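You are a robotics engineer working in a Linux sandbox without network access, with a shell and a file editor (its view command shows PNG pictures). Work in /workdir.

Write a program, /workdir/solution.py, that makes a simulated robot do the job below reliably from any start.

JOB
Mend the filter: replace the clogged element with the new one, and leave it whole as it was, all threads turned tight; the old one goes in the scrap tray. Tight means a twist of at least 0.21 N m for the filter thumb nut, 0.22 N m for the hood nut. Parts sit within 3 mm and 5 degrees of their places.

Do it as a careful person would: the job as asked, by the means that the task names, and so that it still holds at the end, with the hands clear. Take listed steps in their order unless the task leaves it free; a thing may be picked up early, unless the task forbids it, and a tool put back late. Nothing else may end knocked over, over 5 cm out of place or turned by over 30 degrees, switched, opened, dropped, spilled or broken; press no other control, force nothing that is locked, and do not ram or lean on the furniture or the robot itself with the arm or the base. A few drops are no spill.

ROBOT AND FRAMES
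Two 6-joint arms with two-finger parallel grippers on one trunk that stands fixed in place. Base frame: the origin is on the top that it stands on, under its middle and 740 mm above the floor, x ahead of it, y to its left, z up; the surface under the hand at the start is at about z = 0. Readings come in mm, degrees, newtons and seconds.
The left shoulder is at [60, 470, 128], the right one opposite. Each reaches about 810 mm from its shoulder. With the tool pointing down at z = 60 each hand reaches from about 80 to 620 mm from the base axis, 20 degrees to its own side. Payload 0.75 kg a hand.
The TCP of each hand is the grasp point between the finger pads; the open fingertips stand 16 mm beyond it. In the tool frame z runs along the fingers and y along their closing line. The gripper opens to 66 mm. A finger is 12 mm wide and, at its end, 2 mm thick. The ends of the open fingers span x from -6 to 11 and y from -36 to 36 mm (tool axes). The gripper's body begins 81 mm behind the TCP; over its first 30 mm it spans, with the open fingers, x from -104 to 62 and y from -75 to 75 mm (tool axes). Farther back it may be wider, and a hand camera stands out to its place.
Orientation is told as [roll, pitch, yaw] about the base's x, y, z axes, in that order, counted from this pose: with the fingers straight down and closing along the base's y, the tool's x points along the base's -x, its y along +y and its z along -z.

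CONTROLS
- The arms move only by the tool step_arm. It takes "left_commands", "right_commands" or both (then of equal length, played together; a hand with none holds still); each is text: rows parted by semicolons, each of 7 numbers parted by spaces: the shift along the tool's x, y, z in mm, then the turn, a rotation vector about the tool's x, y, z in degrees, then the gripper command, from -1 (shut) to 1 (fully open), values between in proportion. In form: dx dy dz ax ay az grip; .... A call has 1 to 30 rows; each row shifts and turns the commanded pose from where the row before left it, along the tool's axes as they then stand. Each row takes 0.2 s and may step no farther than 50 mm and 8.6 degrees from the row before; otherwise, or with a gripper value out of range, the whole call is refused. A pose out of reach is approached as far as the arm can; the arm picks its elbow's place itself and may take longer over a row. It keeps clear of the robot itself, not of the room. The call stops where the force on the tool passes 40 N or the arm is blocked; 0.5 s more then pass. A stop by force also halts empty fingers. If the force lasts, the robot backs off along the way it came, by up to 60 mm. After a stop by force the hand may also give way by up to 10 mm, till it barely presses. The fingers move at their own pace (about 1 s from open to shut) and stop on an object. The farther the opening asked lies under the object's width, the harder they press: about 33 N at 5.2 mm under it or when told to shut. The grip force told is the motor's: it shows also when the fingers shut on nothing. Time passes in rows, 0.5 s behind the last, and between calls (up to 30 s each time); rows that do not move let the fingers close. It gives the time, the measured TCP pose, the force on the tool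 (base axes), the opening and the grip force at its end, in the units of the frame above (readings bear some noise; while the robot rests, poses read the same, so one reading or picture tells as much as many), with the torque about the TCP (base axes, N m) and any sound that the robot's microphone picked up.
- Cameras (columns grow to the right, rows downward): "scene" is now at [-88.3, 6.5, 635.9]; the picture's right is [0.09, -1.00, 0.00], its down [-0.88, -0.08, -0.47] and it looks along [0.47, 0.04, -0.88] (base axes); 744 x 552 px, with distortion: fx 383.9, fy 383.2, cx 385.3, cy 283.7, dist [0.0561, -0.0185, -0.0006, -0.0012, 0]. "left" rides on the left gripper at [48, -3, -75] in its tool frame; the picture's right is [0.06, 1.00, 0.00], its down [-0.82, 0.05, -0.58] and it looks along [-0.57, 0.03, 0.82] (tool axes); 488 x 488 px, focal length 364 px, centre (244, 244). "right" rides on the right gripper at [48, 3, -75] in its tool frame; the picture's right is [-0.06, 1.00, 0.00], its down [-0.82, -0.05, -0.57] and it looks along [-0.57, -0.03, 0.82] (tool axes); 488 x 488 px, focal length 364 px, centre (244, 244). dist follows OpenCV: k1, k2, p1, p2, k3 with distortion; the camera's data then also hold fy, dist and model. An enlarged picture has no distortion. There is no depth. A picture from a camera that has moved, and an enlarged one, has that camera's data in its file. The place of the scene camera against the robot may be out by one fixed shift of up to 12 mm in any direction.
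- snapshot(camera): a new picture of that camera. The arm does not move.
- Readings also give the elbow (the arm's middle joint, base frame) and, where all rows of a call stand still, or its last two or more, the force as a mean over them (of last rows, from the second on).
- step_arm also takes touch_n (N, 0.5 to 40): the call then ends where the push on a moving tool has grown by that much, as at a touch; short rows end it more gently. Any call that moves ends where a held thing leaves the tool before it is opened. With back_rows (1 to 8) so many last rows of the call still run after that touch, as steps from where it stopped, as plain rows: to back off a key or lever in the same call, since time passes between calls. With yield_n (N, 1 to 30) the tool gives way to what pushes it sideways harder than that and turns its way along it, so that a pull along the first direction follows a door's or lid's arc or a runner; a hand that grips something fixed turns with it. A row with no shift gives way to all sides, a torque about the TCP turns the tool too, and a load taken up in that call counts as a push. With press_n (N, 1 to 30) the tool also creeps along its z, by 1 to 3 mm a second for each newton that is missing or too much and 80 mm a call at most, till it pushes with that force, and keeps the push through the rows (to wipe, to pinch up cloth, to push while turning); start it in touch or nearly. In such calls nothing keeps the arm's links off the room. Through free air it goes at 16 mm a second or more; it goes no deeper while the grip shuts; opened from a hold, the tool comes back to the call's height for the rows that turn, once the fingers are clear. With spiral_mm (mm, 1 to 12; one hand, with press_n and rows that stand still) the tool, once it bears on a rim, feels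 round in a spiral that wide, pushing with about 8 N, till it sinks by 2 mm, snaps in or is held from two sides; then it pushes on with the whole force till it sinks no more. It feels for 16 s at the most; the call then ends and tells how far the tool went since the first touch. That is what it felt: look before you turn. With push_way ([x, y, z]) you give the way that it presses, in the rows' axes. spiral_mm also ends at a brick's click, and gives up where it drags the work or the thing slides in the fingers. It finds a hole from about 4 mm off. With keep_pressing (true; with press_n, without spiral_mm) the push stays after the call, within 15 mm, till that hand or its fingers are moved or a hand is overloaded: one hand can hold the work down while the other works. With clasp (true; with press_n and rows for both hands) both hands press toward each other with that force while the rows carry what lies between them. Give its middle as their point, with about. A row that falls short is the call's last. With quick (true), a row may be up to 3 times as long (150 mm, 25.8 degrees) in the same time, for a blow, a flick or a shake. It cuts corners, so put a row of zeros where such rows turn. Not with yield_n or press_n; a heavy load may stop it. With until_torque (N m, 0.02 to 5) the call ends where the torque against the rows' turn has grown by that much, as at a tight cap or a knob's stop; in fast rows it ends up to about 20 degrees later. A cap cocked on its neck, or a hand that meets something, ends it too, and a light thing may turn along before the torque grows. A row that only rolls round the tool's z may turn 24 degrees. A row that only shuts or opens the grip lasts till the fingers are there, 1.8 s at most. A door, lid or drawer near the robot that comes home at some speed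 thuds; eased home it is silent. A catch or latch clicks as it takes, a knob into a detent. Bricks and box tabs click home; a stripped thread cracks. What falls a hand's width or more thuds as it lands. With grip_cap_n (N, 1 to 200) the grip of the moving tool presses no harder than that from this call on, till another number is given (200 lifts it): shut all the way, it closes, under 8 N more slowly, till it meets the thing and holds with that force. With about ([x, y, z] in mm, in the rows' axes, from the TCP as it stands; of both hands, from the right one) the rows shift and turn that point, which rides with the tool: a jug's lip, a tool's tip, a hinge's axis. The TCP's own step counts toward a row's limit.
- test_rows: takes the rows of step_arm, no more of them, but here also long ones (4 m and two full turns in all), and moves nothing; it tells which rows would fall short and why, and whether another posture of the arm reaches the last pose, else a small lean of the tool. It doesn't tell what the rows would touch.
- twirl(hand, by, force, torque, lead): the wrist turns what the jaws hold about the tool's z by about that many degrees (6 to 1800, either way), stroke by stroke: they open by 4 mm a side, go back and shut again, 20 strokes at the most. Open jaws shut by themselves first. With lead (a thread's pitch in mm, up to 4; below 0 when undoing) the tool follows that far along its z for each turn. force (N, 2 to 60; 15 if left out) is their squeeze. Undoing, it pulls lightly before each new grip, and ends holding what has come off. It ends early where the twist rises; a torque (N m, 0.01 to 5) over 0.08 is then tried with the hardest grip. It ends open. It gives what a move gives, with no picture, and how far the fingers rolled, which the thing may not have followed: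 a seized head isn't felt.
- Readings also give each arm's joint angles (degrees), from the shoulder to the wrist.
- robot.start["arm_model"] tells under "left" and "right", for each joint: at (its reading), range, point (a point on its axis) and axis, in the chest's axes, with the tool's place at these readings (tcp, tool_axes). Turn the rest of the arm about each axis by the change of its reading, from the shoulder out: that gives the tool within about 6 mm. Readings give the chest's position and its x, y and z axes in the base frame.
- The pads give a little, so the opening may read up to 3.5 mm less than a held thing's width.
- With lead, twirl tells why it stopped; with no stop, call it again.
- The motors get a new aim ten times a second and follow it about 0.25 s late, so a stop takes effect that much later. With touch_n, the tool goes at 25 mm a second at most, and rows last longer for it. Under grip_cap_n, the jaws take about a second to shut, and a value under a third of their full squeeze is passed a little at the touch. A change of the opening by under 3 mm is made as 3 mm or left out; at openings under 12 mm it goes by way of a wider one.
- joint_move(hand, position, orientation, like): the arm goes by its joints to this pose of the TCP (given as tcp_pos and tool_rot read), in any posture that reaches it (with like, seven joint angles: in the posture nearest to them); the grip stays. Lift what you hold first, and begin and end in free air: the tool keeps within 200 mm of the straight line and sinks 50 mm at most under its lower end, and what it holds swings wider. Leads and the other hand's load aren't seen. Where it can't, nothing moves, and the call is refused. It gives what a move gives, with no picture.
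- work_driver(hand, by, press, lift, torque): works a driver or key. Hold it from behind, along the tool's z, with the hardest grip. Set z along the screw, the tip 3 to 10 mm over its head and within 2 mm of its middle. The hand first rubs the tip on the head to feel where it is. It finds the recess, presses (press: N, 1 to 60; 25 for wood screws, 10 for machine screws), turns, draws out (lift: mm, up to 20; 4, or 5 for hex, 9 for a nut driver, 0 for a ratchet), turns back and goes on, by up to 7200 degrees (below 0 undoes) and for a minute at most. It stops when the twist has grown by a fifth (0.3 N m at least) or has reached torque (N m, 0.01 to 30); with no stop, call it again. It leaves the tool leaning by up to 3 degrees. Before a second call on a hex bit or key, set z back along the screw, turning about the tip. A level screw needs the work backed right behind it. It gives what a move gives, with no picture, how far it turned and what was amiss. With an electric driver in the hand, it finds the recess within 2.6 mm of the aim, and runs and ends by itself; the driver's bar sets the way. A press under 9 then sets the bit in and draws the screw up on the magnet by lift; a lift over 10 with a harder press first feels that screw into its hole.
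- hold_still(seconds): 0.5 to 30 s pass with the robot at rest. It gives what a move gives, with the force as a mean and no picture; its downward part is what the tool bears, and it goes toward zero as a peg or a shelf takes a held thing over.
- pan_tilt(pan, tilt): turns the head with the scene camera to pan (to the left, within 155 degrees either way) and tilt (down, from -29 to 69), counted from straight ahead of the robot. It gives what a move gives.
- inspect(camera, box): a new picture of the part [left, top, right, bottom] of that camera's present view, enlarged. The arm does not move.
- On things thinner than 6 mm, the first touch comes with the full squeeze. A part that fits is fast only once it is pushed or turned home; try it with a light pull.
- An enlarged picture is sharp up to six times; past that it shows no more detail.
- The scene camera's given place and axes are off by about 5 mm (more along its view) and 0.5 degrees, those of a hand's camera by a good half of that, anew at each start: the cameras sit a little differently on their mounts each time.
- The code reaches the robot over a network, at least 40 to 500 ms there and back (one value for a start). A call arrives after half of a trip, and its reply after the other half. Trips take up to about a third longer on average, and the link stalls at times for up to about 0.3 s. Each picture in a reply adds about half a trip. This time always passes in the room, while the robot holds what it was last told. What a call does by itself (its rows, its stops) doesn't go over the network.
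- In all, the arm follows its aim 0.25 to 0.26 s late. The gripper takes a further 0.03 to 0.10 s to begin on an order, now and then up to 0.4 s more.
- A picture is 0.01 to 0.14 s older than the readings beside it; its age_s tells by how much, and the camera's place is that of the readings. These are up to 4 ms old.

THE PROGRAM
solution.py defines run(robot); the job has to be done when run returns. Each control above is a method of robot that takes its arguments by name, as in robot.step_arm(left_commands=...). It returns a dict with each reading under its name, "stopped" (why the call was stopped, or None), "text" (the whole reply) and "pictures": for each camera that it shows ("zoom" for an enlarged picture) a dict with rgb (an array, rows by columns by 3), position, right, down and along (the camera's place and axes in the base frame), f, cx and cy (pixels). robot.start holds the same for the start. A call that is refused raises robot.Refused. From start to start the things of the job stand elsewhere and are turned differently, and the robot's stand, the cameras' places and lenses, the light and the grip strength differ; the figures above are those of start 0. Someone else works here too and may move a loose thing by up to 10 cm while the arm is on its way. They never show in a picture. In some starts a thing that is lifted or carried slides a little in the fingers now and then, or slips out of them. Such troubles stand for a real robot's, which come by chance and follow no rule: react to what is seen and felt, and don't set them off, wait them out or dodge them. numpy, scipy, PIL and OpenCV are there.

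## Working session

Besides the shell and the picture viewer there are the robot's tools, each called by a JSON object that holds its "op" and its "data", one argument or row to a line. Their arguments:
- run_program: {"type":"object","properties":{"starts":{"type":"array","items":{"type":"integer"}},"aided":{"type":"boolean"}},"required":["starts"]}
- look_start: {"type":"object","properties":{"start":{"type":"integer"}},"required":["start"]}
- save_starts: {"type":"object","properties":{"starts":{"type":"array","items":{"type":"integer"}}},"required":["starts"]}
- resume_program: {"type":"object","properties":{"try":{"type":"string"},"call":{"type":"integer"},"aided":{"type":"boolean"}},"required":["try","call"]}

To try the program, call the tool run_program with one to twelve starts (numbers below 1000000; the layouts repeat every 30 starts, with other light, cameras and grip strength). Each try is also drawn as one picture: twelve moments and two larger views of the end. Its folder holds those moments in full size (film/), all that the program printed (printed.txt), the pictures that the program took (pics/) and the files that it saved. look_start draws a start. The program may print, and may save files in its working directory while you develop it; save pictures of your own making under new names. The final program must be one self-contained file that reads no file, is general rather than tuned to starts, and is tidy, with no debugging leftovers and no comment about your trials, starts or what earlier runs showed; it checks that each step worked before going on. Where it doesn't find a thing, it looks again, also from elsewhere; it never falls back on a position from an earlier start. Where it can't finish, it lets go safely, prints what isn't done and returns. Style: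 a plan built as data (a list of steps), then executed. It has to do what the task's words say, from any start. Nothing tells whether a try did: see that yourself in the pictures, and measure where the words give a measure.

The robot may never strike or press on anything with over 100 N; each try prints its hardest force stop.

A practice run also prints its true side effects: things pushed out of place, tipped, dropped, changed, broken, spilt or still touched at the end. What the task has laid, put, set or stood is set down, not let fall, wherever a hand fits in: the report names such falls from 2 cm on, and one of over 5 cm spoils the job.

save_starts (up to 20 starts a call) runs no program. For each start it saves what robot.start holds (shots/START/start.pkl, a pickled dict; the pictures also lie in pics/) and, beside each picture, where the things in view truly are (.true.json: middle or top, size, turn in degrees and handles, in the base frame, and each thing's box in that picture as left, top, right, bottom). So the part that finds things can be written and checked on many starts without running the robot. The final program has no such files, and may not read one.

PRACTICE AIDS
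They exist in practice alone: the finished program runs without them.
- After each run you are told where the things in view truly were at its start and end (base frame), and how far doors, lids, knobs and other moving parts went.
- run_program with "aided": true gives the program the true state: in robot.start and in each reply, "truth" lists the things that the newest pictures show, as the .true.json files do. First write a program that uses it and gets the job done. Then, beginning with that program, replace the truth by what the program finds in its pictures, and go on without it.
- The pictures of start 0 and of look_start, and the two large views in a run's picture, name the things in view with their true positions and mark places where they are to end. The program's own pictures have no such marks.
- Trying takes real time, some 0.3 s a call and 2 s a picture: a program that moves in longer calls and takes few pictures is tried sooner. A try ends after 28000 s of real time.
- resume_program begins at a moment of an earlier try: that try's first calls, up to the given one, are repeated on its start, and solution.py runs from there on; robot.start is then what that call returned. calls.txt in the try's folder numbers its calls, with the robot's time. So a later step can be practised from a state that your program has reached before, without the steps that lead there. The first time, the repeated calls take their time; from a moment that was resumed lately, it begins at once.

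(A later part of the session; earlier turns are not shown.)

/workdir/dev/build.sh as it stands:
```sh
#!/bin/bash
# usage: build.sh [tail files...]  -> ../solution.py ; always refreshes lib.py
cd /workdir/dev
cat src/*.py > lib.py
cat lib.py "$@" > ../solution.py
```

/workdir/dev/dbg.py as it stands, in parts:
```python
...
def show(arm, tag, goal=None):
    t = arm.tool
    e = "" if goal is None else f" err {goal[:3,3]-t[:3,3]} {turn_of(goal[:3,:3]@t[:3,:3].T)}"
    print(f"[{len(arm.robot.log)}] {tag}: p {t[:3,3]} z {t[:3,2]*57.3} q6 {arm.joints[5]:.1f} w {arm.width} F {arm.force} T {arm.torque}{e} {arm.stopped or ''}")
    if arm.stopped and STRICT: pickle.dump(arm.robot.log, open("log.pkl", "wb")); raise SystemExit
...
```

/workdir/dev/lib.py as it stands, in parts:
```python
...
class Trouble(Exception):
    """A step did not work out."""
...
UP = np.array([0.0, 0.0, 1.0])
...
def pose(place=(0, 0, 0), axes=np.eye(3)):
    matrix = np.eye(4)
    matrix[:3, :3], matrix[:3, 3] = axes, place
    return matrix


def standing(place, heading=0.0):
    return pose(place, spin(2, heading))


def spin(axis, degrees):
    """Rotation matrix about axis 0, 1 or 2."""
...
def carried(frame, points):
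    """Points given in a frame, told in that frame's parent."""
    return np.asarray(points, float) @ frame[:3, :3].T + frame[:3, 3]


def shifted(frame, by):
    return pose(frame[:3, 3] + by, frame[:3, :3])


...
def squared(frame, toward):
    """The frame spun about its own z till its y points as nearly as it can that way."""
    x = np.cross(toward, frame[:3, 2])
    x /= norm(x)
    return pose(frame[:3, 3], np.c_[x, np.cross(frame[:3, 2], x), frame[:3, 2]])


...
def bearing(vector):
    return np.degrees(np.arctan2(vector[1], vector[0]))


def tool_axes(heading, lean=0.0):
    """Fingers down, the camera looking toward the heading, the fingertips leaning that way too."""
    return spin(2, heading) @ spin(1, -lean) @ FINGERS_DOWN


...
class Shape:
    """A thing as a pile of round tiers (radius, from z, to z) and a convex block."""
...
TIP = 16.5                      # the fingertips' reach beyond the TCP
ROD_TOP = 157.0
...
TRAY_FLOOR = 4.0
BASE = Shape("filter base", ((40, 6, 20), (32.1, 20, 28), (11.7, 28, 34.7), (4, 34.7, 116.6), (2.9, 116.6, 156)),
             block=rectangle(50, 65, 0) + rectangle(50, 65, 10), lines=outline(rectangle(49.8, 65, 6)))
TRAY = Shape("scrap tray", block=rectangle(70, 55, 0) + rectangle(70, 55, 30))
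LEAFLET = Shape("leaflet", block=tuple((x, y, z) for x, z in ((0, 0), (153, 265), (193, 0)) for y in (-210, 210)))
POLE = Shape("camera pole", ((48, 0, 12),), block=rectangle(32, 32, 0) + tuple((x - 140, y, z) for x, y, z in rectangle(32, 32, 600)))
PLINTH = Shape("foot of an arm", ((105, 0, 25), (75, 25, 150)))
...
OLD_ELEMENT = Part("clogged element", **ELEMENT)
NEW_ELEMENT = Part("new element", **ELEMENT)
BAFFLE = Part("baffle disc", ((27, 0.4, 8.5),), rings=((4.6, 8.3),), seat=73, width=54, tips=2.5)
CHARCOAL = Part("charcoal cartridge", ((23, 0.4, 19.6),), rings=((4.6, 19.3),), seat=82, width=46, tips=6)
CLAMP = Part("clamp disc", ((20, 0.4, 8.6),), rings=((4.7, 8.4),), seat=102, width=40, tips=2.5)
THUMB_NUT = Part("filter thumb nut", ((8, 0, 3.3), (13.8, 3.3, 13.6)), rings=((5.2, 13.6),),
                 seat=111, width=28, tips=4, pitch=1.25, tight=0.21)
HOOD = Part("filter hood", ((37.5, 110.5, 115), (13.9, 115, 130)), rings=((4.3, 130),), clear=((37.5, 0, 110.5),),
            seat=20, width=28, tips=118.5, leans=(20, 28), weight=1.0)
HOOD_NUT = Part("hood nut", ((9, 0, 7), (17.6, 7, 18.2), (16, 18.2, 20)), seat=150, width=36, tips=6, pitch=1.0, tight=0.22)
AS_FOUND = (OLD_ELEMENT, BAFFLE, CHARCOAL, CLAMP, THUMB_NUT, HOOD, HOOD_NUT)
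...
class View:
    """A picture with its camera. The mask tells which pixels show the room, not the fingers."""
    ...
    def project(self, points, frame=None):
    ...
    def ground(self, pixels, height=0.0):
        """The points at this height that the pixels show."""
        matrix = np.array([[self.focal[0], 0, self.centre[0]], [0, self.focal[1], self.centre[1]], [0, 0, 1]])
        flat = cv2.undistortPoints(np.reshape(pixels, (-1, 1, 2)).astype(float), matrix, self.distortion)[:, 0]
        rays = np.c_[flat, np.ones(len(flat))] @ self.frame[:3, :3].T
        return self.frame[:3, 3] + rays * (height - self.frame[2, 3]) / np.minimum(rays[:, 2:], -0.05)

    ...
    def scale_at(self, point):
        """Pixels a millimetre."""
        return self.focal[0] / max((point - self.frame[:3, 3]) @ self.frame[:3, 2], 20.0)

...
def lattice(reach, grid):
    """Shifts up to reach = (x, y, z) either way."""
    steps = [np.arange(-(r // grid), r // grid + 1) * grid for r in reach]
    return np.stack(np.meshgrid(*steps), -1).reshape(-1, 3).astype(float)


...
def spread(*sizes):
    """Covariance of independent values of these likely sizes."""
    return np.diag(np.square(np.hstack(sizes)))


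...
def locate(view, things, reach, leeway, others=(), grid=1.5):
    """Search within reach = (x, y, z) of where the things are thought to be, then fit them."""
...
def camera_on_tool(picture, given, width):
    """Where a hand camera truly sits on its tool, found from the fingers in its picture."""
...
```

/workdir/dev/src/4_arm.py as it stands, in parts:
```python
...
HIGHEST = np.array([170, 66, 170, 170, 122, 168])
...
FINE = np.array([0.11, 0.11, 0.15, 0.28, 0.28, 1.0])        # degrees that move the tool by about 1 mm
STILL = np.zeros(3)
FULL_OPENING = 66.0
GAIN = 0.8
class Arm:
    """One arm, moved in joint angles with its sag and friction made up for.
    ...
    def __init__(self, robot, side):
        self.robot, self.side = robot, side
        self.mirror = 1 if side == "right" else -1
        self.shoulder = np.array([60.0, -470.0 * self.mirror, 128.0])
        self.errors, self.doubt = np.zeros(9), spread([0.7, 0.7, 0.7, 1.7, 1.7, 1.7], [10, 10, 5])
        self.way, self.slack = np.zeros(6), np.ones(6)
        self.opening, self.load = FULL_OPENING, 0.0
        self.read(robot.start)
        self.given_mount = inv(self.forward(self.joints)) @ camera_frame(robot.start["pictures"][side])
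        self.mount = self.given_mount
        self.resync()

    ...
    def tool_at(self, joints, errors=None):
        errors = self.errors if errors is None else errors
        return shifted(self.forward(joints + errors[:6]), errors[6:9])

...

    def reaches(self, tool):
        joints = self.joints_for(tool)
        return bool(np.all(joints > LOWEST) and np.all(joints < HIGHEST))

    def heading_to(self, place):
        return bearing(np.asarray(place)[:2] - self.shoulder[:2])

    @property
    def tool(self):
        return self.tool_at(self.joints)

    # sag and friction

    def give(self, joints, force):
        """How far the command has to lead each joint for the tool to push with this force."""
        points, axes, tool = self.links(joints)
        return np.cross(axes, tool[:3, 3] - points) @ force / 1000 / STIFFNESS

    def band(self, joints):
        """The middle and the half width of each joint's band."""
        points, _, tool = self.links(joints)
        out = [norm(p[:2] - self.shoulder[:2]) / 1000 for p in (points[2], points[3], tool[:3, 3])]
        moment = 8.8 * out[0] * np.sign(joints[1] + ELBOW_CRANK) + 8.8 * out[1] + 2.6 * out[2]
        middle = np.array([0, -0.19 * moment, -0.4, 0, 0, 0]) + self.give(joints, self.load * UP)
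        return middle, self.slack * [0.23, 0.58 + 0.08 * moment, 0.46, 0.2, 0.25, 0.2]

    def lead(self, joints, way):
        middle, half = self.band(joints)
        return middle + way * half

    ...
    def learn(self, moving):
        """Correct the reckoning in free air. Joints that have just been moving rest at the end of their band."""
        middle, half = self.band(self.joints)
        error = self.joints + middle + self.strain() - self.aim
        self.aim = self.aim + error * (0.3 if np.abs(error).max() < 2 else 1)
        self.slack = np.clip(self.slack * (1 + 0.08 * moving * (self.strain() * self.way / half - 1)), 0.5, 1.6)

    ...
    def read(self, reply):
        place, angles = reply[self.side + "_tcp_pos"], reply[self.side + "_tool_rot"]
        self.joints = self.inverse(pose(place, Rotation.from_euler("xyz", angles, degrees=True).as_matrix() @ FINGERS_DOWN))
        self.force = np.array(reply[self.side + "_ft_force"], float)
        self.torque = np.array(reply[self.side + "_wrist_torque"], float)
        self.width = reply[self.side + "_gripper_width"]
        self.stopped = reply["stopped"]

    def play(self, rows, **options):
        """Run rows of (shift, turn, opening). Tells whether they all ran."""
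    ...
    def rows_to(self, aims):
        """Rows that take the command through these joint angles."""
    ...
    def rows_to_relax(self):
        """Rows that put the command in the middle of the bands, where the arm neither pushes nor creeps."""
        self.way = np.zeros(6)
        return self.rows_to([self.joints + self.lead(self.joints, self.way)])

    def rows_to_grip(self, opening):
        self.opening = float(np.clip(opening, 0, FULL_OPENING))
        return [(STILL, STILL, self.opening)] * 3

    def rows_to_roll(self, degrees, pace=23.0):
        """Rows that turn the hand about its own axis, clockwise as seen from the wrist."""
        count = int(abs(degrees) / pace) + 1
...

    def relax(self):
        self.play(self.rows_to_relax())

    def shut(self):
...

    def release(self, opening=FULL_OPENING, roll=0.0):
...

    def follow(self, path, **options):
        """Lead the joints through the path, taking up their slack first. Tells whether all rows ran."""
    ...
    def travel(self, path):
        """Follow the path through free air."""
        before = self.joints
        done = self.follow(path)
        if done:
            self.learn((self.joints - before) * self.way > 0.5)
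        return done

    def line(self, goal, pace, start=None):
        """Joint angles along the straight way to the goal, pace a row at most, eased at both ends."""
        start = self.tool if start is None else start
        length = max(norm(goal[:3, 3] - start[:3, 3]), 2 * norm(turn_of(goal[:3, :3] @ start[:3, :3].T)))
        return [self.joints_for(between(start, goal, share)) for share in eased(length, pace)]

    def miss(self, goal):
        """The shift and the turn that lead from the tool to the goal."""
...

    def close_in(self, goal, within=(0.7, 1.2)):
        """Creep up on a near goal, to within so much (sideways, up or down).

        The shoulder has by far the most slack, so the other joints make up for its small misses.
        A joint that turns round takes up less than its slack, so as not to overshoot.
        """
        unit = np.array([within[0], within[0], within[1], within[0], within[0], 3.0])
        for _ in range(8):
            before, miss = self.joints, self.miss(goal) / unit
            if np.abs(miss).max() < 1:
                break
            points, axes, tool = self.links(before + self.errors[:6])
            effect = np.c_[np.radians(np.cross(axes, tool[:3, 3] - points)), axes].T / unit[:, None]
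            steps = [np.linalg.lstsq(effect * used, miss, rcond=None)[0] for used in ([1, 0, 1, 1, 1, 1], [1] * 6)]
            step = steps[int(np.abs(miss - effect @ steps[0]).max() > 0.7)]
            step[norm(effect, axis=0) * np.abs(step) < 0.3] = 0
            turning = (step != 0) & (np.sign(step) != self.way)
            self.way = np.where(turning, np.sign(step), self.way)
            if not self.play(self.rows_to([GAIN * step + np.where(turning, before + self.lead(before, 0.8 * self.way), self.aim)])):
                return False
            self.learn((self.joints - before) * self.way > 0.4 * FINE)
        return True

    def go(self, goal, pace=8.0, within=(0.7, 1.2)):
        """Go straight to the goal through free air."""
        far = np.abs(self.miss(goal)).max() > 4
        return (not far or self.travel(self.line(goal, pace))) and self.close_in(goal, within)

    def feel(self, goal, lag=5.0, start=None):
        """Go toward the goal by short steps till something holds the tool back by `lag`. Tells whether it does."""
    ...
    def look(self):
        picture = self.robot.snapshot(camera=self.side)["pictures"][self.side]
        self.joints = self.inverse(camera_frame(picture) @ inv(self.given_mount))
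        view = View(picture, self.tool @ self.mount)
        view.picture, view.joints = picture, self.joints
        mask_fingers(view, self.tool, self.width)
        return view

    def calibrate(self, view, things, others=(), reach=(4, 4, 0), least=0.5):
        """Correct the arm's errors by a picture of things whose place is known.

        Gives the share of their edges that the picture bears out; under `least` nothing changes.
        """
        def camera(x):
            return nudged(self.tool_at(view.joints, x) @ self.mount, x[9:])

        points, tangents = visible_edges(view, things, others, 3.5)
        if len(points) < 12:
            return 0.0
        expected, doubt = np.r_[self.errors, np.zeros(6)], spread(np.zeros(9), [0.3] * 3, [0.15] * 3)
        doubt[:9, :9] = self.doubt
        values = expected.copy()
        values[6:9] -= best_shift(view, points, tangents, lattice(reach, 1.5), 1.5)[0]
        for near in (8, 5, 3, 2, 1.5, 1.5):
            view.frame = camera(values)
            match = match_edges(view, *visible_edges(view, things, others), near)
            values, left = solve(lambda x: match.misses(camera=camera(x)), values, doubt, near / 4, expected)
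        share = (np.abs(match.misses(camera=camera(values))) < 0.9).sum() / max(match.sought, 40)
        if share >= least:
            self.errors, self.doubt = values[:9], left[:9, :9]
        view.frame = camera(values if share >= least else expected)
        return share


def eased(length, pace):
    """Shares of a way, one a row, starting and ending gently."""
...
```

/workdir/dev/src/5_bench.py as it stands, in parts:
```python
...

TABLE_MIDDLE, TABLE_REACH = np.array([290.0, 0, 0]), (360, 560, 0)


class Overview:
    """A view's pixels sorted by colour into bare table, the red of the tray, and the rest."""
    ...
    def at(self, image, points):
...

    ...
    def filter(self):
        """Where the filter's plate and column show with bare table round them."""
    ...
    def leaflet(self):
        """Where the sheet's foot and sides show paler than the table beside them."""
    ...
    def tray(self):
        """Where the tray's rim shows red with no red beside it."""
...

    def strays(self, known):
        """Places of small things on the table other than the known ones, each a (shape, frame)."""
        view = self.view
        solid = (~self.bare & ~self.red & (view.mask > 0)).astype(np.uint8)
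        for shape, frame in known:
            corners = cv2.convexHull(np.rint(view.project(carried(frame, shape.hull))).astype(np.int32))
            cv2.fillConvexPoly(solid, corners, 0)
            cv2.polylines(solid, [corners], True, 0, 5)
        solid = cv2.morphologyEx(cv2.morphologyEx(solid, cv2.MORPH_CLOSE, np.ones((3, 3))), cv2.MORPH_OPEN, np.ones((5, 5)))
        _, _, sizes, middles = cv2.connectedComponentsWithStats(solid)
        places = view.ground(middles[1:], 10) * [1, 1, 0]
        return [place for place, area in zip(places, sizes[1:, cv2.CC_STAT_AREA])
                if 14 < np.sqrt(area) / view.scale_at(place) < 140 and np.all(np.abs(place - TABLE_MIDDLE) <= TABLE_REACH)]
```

```bash
cd /workdir/dev && python3 - <<'EOF'
p='src/4_arm.py'; s=open(p).read()
s=s.replace('''        self.opening, self.load = FULL_OPENING, 0.0
''','''        self.opening = FULL_OPENING
        self.held, self.grip = None, pose()         # the part in the fingers, and the tool's pose in its frame
''')
s=s.replace("self.give(joints, self.load * UP)","self.give(joints, (self.held.weight if self.held else 0) * UP)")
s=s.replace('''        """Follow the path through free air."""
        before = self.joints
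        done = self.follow(path)
        if done:
            self.learn((self.joints - before) * self.way > 0.5)
        return done
''','''        """Follow the path through free air."""
        before = self.joints
        if not self.follow(path):
            raise Trouble(f"the {self.side} arm was stopped ({self.stopped})")
        self.learn((self.joints - before) * self.way > 0.5)
''')
s=s.replace('''            if not self.play(self.rows_to([GAIN * step + np.where(turning, before + self.lead(before, 0.8 * self.way), self.aim)])):
                return False
            self.learn((self.joints - before) * self.way > 0.4 * FINE)
        return True
''','''            if not self.play(self.rows_to([GAIN * step + np.where(turning, before + self.lead(before, 0.8 * self.way), self.aim)])):
                raise Trouble(f"the {self.side} arm was stopped ({self.stopped})")
            self.learn((self.joints - before) * self.way > 0.4 * FINE)
''')
s=s.replace('''        far = np.abs(self.miss(goal)).max() > 4
        return (not far or self.travel(self.line(goal, pace))) and self.close_in(goal, within)
''','''        if np.abs(self.miss(goal)).max() > 4:
            self.travel(self.line(goal, pace))
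        self.close_in(goal, within)
''')
s=s.replace('''    def line(self, goal, pace, start=None):
        """Joint angles along the straight way to the goal, pace a row at most, eased at both ends."""
        start = self.tool if start is None else start
''','''    def sweep(self, corners, pace):
        """Joint angles along the way by the joints through these poses, about pace a row at most."""
        path, last = [], self.joints
        for joints in map(self.joints_for, corners):
            length = np.abs((joints - last) * [8, 8, 8, 5, 5, 4]).max()
            if length > 1:
                path += [last + (joints - last) * share for share in eased(length, pace)]
            last = joints
        return path or [last]

    def line(self, goal, pace):
        """Joint angles along the straight way to the goal, pace a row at most, eased at both ends."""
        start = self.tool
''')
s=s.replace('''    @property
    def tool(self):
        return self.tool_at(self.joints)
''','''    def aimed_at(self, target, distance, heading, lean):
        """The tool's pose from which its camera looks at the target."""
        camera = pose(axes=tool_axes(heading, lean)) @ self.mount
        return pose(target - carried(camera, distance * UP), tool_axes(heading, lean))

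    @property
    def tool(self):
        return self.tool_at(self.joints)

    @property
    def load(self):
        """The frame of the held part."""
        return self.tool @ inv(self.grip)

    @property
    def twist(self):
        """The torque against a clockwise turn of the hand."""
        return -self.torque @ self.tool[:3, 2]
''')
s=s.replace('''        view.picture, view.joints = picture, self.joints
''','')
s=s.replace("self.tool_at(view.joints, x)","self.tool_at(self.joints, x)")
s=s.replace('''        expected, doubt = np.r_[self.errors, np.zeros(6)], spread(np.zeros(9), [0.3] * 3, [0.15] * 3)
        doubt[:9, :9] = self.doubt
''','''        expected, doubt = np.r_[self.errors, np.zeros(6)], spread([0.05] * 6, [0.6] * 3, [0.3] * 3, [0.15] * 3)
        doubt[:9, :9] += self.doubt
''')
s=s.replace("[1.7, 1.7], [10, 10, 5])","XX").replace("1.7, 1.7, 1.7], [10, 10, 5])","1.7, 1.7, 1.7], [12, 12, 5])")
s=s.replace('''        """Correct the arm's errors by a picture of things whose place is known.''','''        """Correct the arm's errors by a fresh picture of things whose place is known.''')
open(p,'w').write(s)

p='src/5_bench.py'; s=open(p).read()
s=s[:s.index("    def strays(self, known)")]+'''    def covered(self, things):
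        """The pixels in which these things, each a (shape, frame), may show."""
        image = np.zeros_like(self.view.mask)
        for shape, frame in things:
            corners = cv2.convexHull(np.rint(self.view.project(carried(frame, shape.hull))).astype(np.int32))
            cv2.fillConvexPoly(image, corners, 1)
        return cv2.dilate(image, np.ones((5, 5))) > 0

    def strays(self, known):
        """Pixels of small things on the table other than the known ones."""
        view = self.view
        solid = np.uint8(~self.bare & ~self.red & ~self.covered(known)) & view.mask
        solid = cv2.morphologyEx(cv2.morphologyEx(solid, cv2.MORPH_CLOSE, np.ones((3, 3))), cv2.MORPH_OPEN, np.ones((5, 5)))
        _, _, sizes, pixels = cv2.connectedComponentsWithStats(solid)
        return [pixel for pixel, place, area in zip(pixels, view.ground(pixels), sizes[:, cv2.CC_STAT_AREA])
                if 14 < np.sqrt(area) / view.scale_at(place) < 140 and np.all(np.abs(place - TABLE_MIDDLE)[:2] < TABLE_REACH)]


def hand_balls(opening):
    """Balls (x, y, z, radius) in the tool frame that cover the hand; the first four are the fingers' ends."""
    fingers = [(x, side * (opening / 2 + y), z, radius)
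               for x, y, z, radius in ((2, 2, 12, 5), (0, 8, -10, 11), (-3, 14, -42, 20)) for side in (1, -1)]
    rail = [(0, y, -95, 28) for y in (-55, -20, 20, 55)]
    return np.array(fingers + rail + [(-45, 0, -100, 34), (-78, 0, -100, 34), (42, 0, -90, 30), (0, 0, -140, 45), (0, 0, -200, 45)], float)


class Bench:
    """What stands where, as far as it has been seen or done."""

    def __init__(self):
        self.overview = self.filter = self.tray = self.leaflet = None
        self.stack = {part: part.seat for part in AS_FOUND}         # the parts on the rod, and their heights
        self.loose = {}                                             # the parts off it, and their frames

    def on_rod(self, height, heading=0.0):
        return standing(self.filter[:3, 3] + height * UP, heading)

    def filter_parts(self):
        """The things that make up the filter: those that show, and those under the hood."""
        things = [(BASE, self.filter)] + [(part, self.on_rod(height)) for part, height in self.stack.items()]
        under = [thing for thing in things[1:] if HOOD in self.stack and thing[0] not in (HOOD, HOOD_NUT)]
        return [thing for thing in things if all(thing is not other for other in under)], under

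    @property
    def top(self):
        return max([ROD_TOP] + [height + part.height for part, height in self.stack.items()])

    def fixtures(self):
        """All but the loose parts, each a (shape, frame)."""
        robot = [(POLE, pose()), (PLINTH, pose((60, 470, 0))), (PLINTH, pose((60, -470, 0)))]
        if self.filter is None:
            return robot
        column = Shape("filter", ((40, 0, self.top),), BASE.block)
        return robot + [thing for thing in ((column, self.filter), (TRAY, self.tray), (LEAFLET, self.leaflet)) if thing[1] is not None]

    def things(self, but=()):
        return [thing for thing in self.fixtures() + list(self.loose.items()) if thing[0] not in but]

    def clearance(self, tools, opening, load=(), but=()):
        """How near the hand and the points of its load come to anything at these poses."""
        balls = np.vstack([hand_balls(opening)] + [np.r_[point, 0] for point in load])
        centres, radii = np.array([carried(tool, balls[:, :3]) for tool in tools]), balls[:, 3]
        gaps = [shape.gaps(carried(inv(frame), centres.reshape(-1, 3))).reshape(len(tools), -1) for shape, frame in self.things(but)]
        body = slice(6, len(hand_balls(opening)))
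        return min((np.min(gaps, 0) - radii).min(), (centres[:, body, 2] - radii[body]).min())

    def route(self, arm, goal):
        """Poses that lead the arm clear of everything to the goal: low if it can, else higher and drawn in."""
        load = carried(inv(arm.grip), arm.held.hull) if arm.held else ()
        ends, routes = (arm.tool, goal), []
        wanted = min(ROOM, self.clearance(ends, arm.width, load) - 3)
        for inward, rise in product((0, 50, 120), range(0, 300, 25)):
            height = min(end[2, 3] for end in ends) + rise
            corners = [shifted(end, max(height - end[2, 3], 0) * UP - inward * spin(2, arm.heading_to(end[:3, 3]))[:, 0]) for end in ends]
            if all(map(arm.reaches, corners[int(rise + inward == 0):])):
                path = arm.sweep(corners + [goal], 12)
                routes.append((self.clearance([arm.tool_at(joints) for joints in path], arm.width, load), corners + [goal]))
                if routes[-1][0] >= wanted:
                    break
        gap, corners = max(routes, key=lambda route: route[0], default=(-np.inf, None))
        if gap < min(wanted, 3):
            raise Trouble(f"the {arm.side} arm has no free way")
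        return corners

    def stance(self, arm, part, place, grip, but=()):
        """The best heading for the arm to take or leave a part at this place, and its merit; under 0 there is none."""
        merits = {}
        for aside in (0, 25, -25, 50, -50, 75, -75, 100, -100):
            heading = arm.heading_to(place) + aside
            tools = [standing(place + rise * UP, heading) @ grip for rise in (0, 25, HOVER)]
            if all(map(arm.reaches, tools)):
                gap = self.clearance(tools, opening_for(part), but=(part, *but))
                merits[heading] = min(gap - 3, 25) * (1 - abs(aside) / 300)
        return max(merits.items(), key=lambda pair: pair[1], default=(0.0, -1.0))

    def free_places(self, arm, part):
        """Places for a part on bare table, in plain view and well apart from other things, the handiest first."""
        places = TABLE_MIDDLE + lattice((220, 500, 0), 15)
        patch = np.vstack([part.hull, PATCH * (part.radius + 18)])
        free = self.overview.bare & ~self.overview.covered(self.things([part]))
        cost = 2000 * (1 - self.overview.at(free, places[:, None] + patch).mean(1))
        for shape, frame in self.things([part]):
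            apart = 110 if HOOD in (part, shape) else 75 if shape.height > 100 else 45
            cost += 20 * np.maximum(apart + part.radius - shape.gaps(carried(inv(frame), places + 5 * UP)), 0)
        out = norm(places[:, :2] - arm.shoulder[:2], axis=1)
        cost += 5 * np.maximum(np.abs(out - 340) - 90, 0) + norm(places - self.filter[:3, 3], axis=1) * (-0.3 if part is HOOD else 1)
        return places[np.argsort(cost)[:150]]


def opening_for(part):
    return min(part.width + 22, FULL_OPENING)
'''
s=s.replace('''TABLE_MIDDLE, TABLE_REACH = np.array([290.0, 0, 0]), (360, 560, 0)
''','''TABLE_MIDDLE, TABLE_REACH = np.array([290.0, 0, 0]), (360, 560)
ROOM = 25.0                     # that a travelling hand keeps from things
HOVER = 55.0                    # from so high above a grip the hand looks at a part
PATCH = np.array([point for point in lattice((1, 1, 0), 0.25) if norm(point) <= 1])
''')
open(p,'w').write(s)
EOF
cat > src/6_job.py <<'EOF'


# ---------------------------------------------------------------- the job

ROUGHLY = (2.5, 2.5)
STANDING_LEEWAY = (3, 3, 1, 0.3, 0.3, 0.01)
SURE = 0.5                      # the share of a thing's edges that a picture has to bear out
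STROKE = 305.0                  # of the wrist, turning a nut
SEARCH = [STILL, STILL] + [size * spin(2, angle)[:, 0] for size in (1.6, 3.0) for angle in (0, 180, 90, 270, 45, 225, 135, 315)]


class Job:
    """The steps of the plan, and what they are made of."""

    def __init__(self, robot):
        self.robot, self.bench = robot, Bench()
        self.arms = Arm(robot, "right"), Arm(robot, "left")
        self.camera_error = STILL

    # getting about

    def move(self, arm, goal):
        """Go round all things to the goal. One arm works at a time, so the other goes to rest first."""
        for other in self.arms:
            if other is not arm:
                self.rest(other)
        arm.travel(arm.sweep(self.bench.route(arm, goal), 24 if arm.held else 34))

    def rest(self, arm):
        goal = pose((250, -520 * arm.mirror, 300), tool_axes(-15 * arm.mirror))
        if norm(arm.miss(goal)[:3]) > 50:
            arm.travel(arm.sweep(self.bench.route(arm, goal), 34))
            arm.relax()

    def rise(self, arm, by):
        """Go straight up, as far as the arm reaches."""
        goals = [shifted(arm.tool, height * UP) for height in np.arange(by, 0, -4)]
        for goal in filter(arm.reaches, goals):
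            return arm.go(goal, 10, ROUGHLY)

    # looking

    def overview(self, pan=0):
        self.robot.pan_tilt(pan=pan, tilt=62)
        view = View(self.robot.snapshot(camera="scene")["pictures"]["scene"])
        view.frame = shifted(view.frame, -self.camera_error)
        return Overview(view)

    def close_up(self, pixel):
        rows, columns = self.bench.overview.view.mask.shape
        left, top = np.clip(np.rint(pixel) - (80, 60), 0, (columns - 160, rows - 120)).astype(int).tolist()
        view = View(self.robot.inspect(camera="scene", box=[left, top, left + 160, top + 120])["pictures"]["zoom"])
        view.frame = shifted(view.frame, -self.camera_error)
        return view

    def find_filter(self):
        """Find the filter, whose known size also tells how high the head camera truly is."""
        for pan in (0, -20, 20):
            overview = self.overview(pan)
            self.bench.filter, _ = overview.filter()
            shown, under = self.bench.filter_parts()
            move, share = locate(overview.view, shown, (20, 20, 0), (8, 8, 10, 0.3, 0.3, 3), under, 2.0)
            if share > SURE:
                found = move @ self.bench.filter
                self.bench.filter = standing(found[:3, 3] * [1, 1, 0], bearing(found[:, 0]))
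                self.camera_error = self.camera_error + found[2, 3] * UP
                return
        self.bench.filter = None
        raise Trouble("the filter is not to be seen")

    def survey(self, pan=0):
        """Look over the table for the tray, the leaflet and the parts that are not on the rod."""
        bench = self.bench
        for arm in self.arms:
            self.rest(arm)
        bench.overview = overview = self.overview(pan)
        (tray, red), (leaflet, pale) = overview.tray(), overview.leaflet()
        bench.tray, bench.leaflet = tray if red > 0.6 else None, leaflet if pale > 0.4 else None
        wanted, sightings = [part for part in (*AS_FOUND, NEW_ELEMENT) if part not in bench.stack], []
        for pixel in overview.strays(bench.fixtures()):
            view = self.close_up(pixel)
            for part in wanted:
                start = pose(overview.view.ground(pixel, part.height / 2)[0] * [1, 1, 0])
                reach = 15 + part.height / 3
                move, share = locate(view, [(part, start)], (reach, reach, 0), STANDING_LEEWAY, grid=2.0)
                sightings.append((share, part, pose((move @ start)[:3, 3] * [1, 1, 0])))
        bench.loose = {}
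        for share, part, frame in sorted(sightings, key=lambda sighting: -sighting[0]):
            if share > 0.3 and part not in bench.loose and all(norm((frame - other)[:3, 3]) > 25 for other in bench.loose.values()):
                bench.loose[part] = frame
        return sightings

    def sight_filter(self, arm, view, reach=4):
        """Set the arm right by a picture of the filter. Tells whether it shows the filter as it should be."""
        shown, under = self.bench.filter_parts()
        return arm.calibrate(view, shown, under + ([(arm.held, arm.load)] if arm.held else []), (reach, reach, 0), 0.4) >= 0.4

    def sight_part(self, arm, part, reach):
        """Find a loose part near where it is thought to stand."""
        arm.relax()
        frame = self.bench.loose[part]
        move, share = locate(arm.look(), [(part, frame)], (reach, reach, 0), STANDING_LEEWAY)
        if share < SURE:
            raise Trouble(f"the {part.name} is not where it was")
        self.bench.loose[part] = pose((move @ frame)[:3, 3])

    def sight_load(self, arm):
        """See how the held part sits in the fingers. Gives the picture."""
        self.check_hold(arm)
        arm.relax()
        view = arm.look()
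        view.frame, frame = arm.mount, view.frame
        for reach, turn in ((3, 3), (10, 12)):
            move, share = locate(view, [(arm.held, inv(arm.grip))], (reach, 0, reach), (reach * 0.7, 0.4, reach * 0.7, 0.7, turn, 0.01), grid=1.0)
            if share > SURE:
                arm.grip, view.frame = inv(squared(move @ inv(arm.grip), [0, 1, 0])), frame
                return view
        raise Trouble(f"the {arm.held.name} sits awry in the fingers")

    def check_hold(self, arm):
        if not -5 < arm.width - arm.held.width < 2:
            raise Trouble(f"the {arm.held.name} is not properly held")

    # taking

    def rod_in_reach(self, arm, part, lean):
        heading = arm.heading_to(self.bench.filter[:3, 3])
        return all(arm.reaches(self.bench.on_rod(height, heading) @ part.grip(lean)) for height in (part.seat, ROD_TOP + 20))

    def merit(self, arm, part, lean, place):
        """How well the arm can hold the part at a place, or on the rod if that is None; under 0 it can't."""
        if place is None:
            out = norm((self.bench.filter[:3, 3] - arm.shoulder)[:2])
            return 40 - out / 25 if lean in part.leans and self.rod_in_reach(arm, part, lean) else -1.0
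        return self.bench.stance(arm, part, place, part.grip(lean), [TRAY] if place[2] == TRAY_FLOOR else [])[1]

    def handler(self, part, *places):
        """The arm and lean that serve best at all these places, or None."""
        options = [(min(self.merit(arm, part, lean, place) for place in places), arm, lean)
                   for arm in self.arms for lean in sorted({0, 20, *part.leans})]
        options = [(merit - lean / 5, arm, lean) for merit, arm, lean in options if merit > 0]
        return max(options, key=lambda option: option[0])[1:] if options else None

    def whereabouts(self, part):
        if part in self.bench.stack:
            return None
        if part not in self.bench.loose:
            raise Trouble(f"the {part.name} is not to be seen")
        return self.bench.loose[part][:3, 3] * [1, 1, 0]

    def grasp(self, arm, part, goal):
        arm.go(goal, 6)
        arm.shut()
        if not -5 < arm.width - part.width < 2:
            raise Trouble(f"the fingers missed the {part.name}")

    def over_stack(self, arm, goal):
        """Bring the open hand over the filter, above this grip, and look."""
        above = shifted(goal, (self.bench.top + 16 + TIP - goal[2, 3]) * UP)
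        self.move(arm, above)
        arm.go(above, within=ROUGHLY)
        arm.relax()
        if not self.sight_filter(arm, arm.look(), 8):
            raise Trouble("the filter does not look as it should")

    def take_off(self, arm, part, lean):
        """Take the top part off the rod."""
        bench = self.bench
        heading = arm.heading_to(bench.filter[:3, 3])
        self.over_stack(arm, bench.on_rod(bench.stack[part], heading) @ part.grip(lean))
        if part.pitch:
            self.unscrew(arm, part, heading)
        else:
            self.grasp(arm, part, bench.on_rod(bench.stack[part], heading) @ part.grip(lean))
        del bench.stack[part]
        arm.held, arm.grip = part, part.grip(lean)
        arm.go(bench.on_rod(ROD_TOP + 14, bearing(arm.load[:, 0])) @ arm.grip, 6, ROUGHLY)
        self.sight_load(arm)

    def unscrew(self, arm, nut, heading):
        """Turn the nut stroke by stroke till a light pull lifts it."""
        bench = self.bench
        arm.play(arm.rows_to_roll(STROKE / 2))
        for _ in range(16):
            self.grasp(arm, nut, bench.on_rod(bench.stack[nut], heading - STROKE / 2) @ nut.grip(0))
            arm.play(arm.rows_to_relax() + arm.rows_to_roll(-STROKE, 16))
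            bench.stack[nut] = min(bench.stack[nut] + nut.pitch * STROKE / 360, nut.seat + 6 * nut.pitch)
            if not arm.feel(shifted(arm.tool, 14 * UP)):
                return
            arm.release(opening_for(nut), STROKE)
        raise Trouble(f"the {nut.name} does not come loose")

    def pick_up(self, arm, part, lean):
        """Take a part from the table."""
        bench, grip = self.bench, part.grip(lean)
        heading, _ = bench.stance(arm, part, self.whereabouts(part), grip)

        def goal(rise):
            return standing(bench.loose[part][:3, 3] + rise * UP, heading) @ grip

        self.move(arm, goal(HOVER))
        self.sight_part(arm, part, 18)
        arm.play(arm.rows_to_grip(opening_for(part)))
        arm.go(goal(18), 10, ROUGHLY)
        self.sight_part(arm, part, 4)
        self.grasp(arm, part, goal(0))
        del bench.loose[part]
        arm.held, arm.grip = part, grip
        self.rise(arm, 20)
        self.sight_load(arm)
        self.rise(arm, HOVER - 20)

    def take(self, part, *destinations):
        """Take the part from where it is with an arm that can bring it to the destination. Gives that arm."""
        source = self.whereabouts(part)
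        choice = self.handler(part, source, *destinations)
        if not choice and destinations:
            self.set_aside(part, *destinations)
            source = self.whereabouts(part)
            choice = self.handler(part, source, *destinations)
        if not choice:
            raise Trouble(f"the {part.name} is out of reach")
        (self.take_off if source is None else self.pick_up)(choice[0], part, choice[1])
        return choice[0]

    # putting

    def let_go(self, arm):
        part, arm.held = arm.held, None
        arm.release(opening_for(part))

    def set_down(self, arm, place, but=()):
        """Stand the held part at this place."""
        part = arm.held
        heading, _ = self.bench.stance(arm, part, place, arm.grip, but)
        self.move(arm, standing(place + HOVER * UP, heading) @ arm.grip)
        self.sight_load(arm)
        arm.go(standing(place + 8 * UP, heading) @ arm.grip, 10, (1.5, 2))
        if not arm.feel(standing(place - 18 * UP, heading) @ arm.grip):
            raise Trouble(f"the {part.name} finds nothing to stand on")
        self.check_hold(arm)
        if arm.load[2, 3] > place[2] + 7:
            raise Trouble(f"something is under the {part.name}")
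        self.bench.loose[part] = pose((*arm.load[:2, 3], place[2]))
        self.let_go(arm)
        self.rise(arm, HOVER)
        self.sight_part(arm, part, 8)

    def lower_on_rod(self, arm, heading, rest):
        """Thread the held part on the rod and down to the height where it should come to rest."""
        bench, height = self.bench, ROD_TOP
        self.move(arm, bench.on_rod(height + 16, heading) @ arm.grip)
        for aside in SEARCH:
            def goal(height):
                return shifted(bench.on_rod(height, heading), aside) @ arm.grip

            arm.go(goal(height + 11), 6, (1.5, 2))
            self.sight_filter(arm, self.sight_load(arm))
            arm.go(goal(height + 4), 4)
            arm.feel(goal(rest - 15), 6, goal(arm.load[2, 3]))
            self.check_hold(arm)
            height = min(arm.load[2, 3], ROD_TOP)
            if height < rest + 3 and (not arm.held.pitch or self.start_thread(arm)):
                return
        raise Trouble(f"the {arm.held.name} does not go on")

    def start_thread(self, arm):
        """Turn the nut that is pressed on its thread. Tells whether it has caught."""
        arm.play(arm.rows_to_roll(STROKE, 10), until_torque=0.15)
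        if arm.feel(shifted(arm.tool, 14 * UP)):
            return True
        arm.play(arm.rows_to_roll(-STROKE, 16))
        return False

    # the steps

    def prepare(self):
        """Find out where things stand, and how the arms and their cameras truly lie."""
        for arm in self.arms:
            self.rest(arm)
            arm.mount, share = camera_on_tool(arm.look().picture, arm.given_mount, arm.width)
        self.find_filter()
        self.survey()
        middle = self.bench.on_rod(100)[:3, 3]
        for arm in sorted(self.arms, key=lambda arm: -norm(arm.shoulder - middle)):
            heading, good = arm.heading_to(middle), 0
            for aside, lean in ((0, 25), (0, 0), (45, 0), (-45, 0), (0, 42), (20, 30), (-20, 30)):
                goal = arm.aimed_at(middle, 255, heading + aside, lean)
                if good < 4 and arm.reaches(goal) and self.bench.clearance([goal], arm.width) > ROOM:
                    self.move(arm, goal)
                    arm.relax()
                    good += self.sight_filter(arm, arm.look(), 10 if good else 45)
            if good < 2:
                raise Trouble(f"the {arm.side} hand can't make out the filter")

    def set_aside(self, part, *destinations):
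        """Stand the part on the table, where an arm can take it on to the rod or to the given destination."""
        if part in self.bench.loose and not destinations:
            return
        arm = self.take(part)
        for place in self.bench.free_places(arm, part):
            if self.bench.stance(arm, part, place, arm.grip)[1] > 15 and self.handler(part, place, *(destinations or [None])):
                return self.set_down(arm, place)
        raise Trouble(f"there is no room for the {part.name}")

    def scrap(self, part):
        place = self.bench.tray[:3, 3] + TRAY_FLOOR * UP
        self.set_down(self.take(part, place), place, [TRAY])

    def put_on(self, part):
        bench = self.bench
        arm = self.take(part, None)
        heading = arm.heading_to(bench.filter[:3, 3])
        if part.pitch:
            self.lower_on_rod(arm, heading + STROKE / 2, part.seat + 6.3 * part.pitch)
        else:
            self.lower_on_rod(arm, heading, part.seat)
        bench.stack[part] = part.seat + 5.3 * part.pitch
        self.let_go(arm)
        self.rise(arm, bench.top + 16 + TIP - arm.tool[2, 3])

    def tighten(self, nut):
        bench, idle = self.bench, 0.05
        arm, _ = self.handler(nut, None)
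        heading = arm.heading_to(bench.filter[:3, 3])
        self.over_stack(arm, bench.on_rod(bench.stack[nut], heading) @ nut.grip(0))
        arm.play(arm.rows_to_roll(-STROKE / 2))
        for _ in range(14):
            self.grasp(arm, nut, bench.on_rod(bench.stack[nut], heading + STROKE / 2) @ nut.grip(0))
            arm.relax()
            start = arm.joints[5]
            if arm.play(arm.rows_to_roll(STROKE - 15, 5), until_torque=0.1) and arm.twist < idle + 0.08:
                idle = max(arm.twist, 0.02)
            elif self.draw_up(arm, idle + nut.tight + 0.1) > idle + nut.tight + 0.03:
                bench.stack[nut] = nut.seat
                arm.release(opening_for(nut))
                return self.rise(arm, bench.top + 16 + TIP - arm.tool[2, 3])
            turn = abs(arm.joints[5] - start)
            bench.stack[nut] = max(bench.stack[nut] - nut.pitch * turn / 360, nut.seat)
            arm.release(opening_for(nut), -turn)
        raise Trouble(f"the {nut.name} does not get tight")

    def draw_up(self, arm, twist):
        """Turn on by small steps till the wrist feels this twist. Gives the most that it felt."""
        most = 0.0
        for _ in range(30):
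            if most >= twist or abs(arm.joints[5]) > HIGHEST[5] - 3:
                break
            arm.play(arm.rows_to_roll(2.5))
            most = max(most, arm.twist)
        return most

    def withdraw(self):
        for arm in self.arms:
            self.rest(arm)


PLAN = [
    (Job.prepare,),
    (Job.set_aside, HOOD_NUT),
    (Job.set_aside, HOOD),
    (Job.set_aside, THUMB_NUT),
    (Job.set_aside, CLAMP),
    (Job.set_aside, CHARCOAL),
    (Job.set_aside, BAFFLE),
    (Job.scrap, OLD_ELEMENT),
    (Job.put_on, NEW_ELEMENT),
    (Job.put_on, BAFFLE),
    (Job.put_on, CHARCOAL),
    (Job.put_on, CLAMP),
    (Job.put_on, THUMB_NUT),
    (Job.tighten, THUMB_NUT),
    (Job.put_on, HOOD),
    (Job.put_on, HOOD_NUT),
    (Job.tighten, HOOD_NUT),
    (Job.withdraw,),
]
EOF
./build.sh && python3 -c "import lib"
```

```text
(no output)
```

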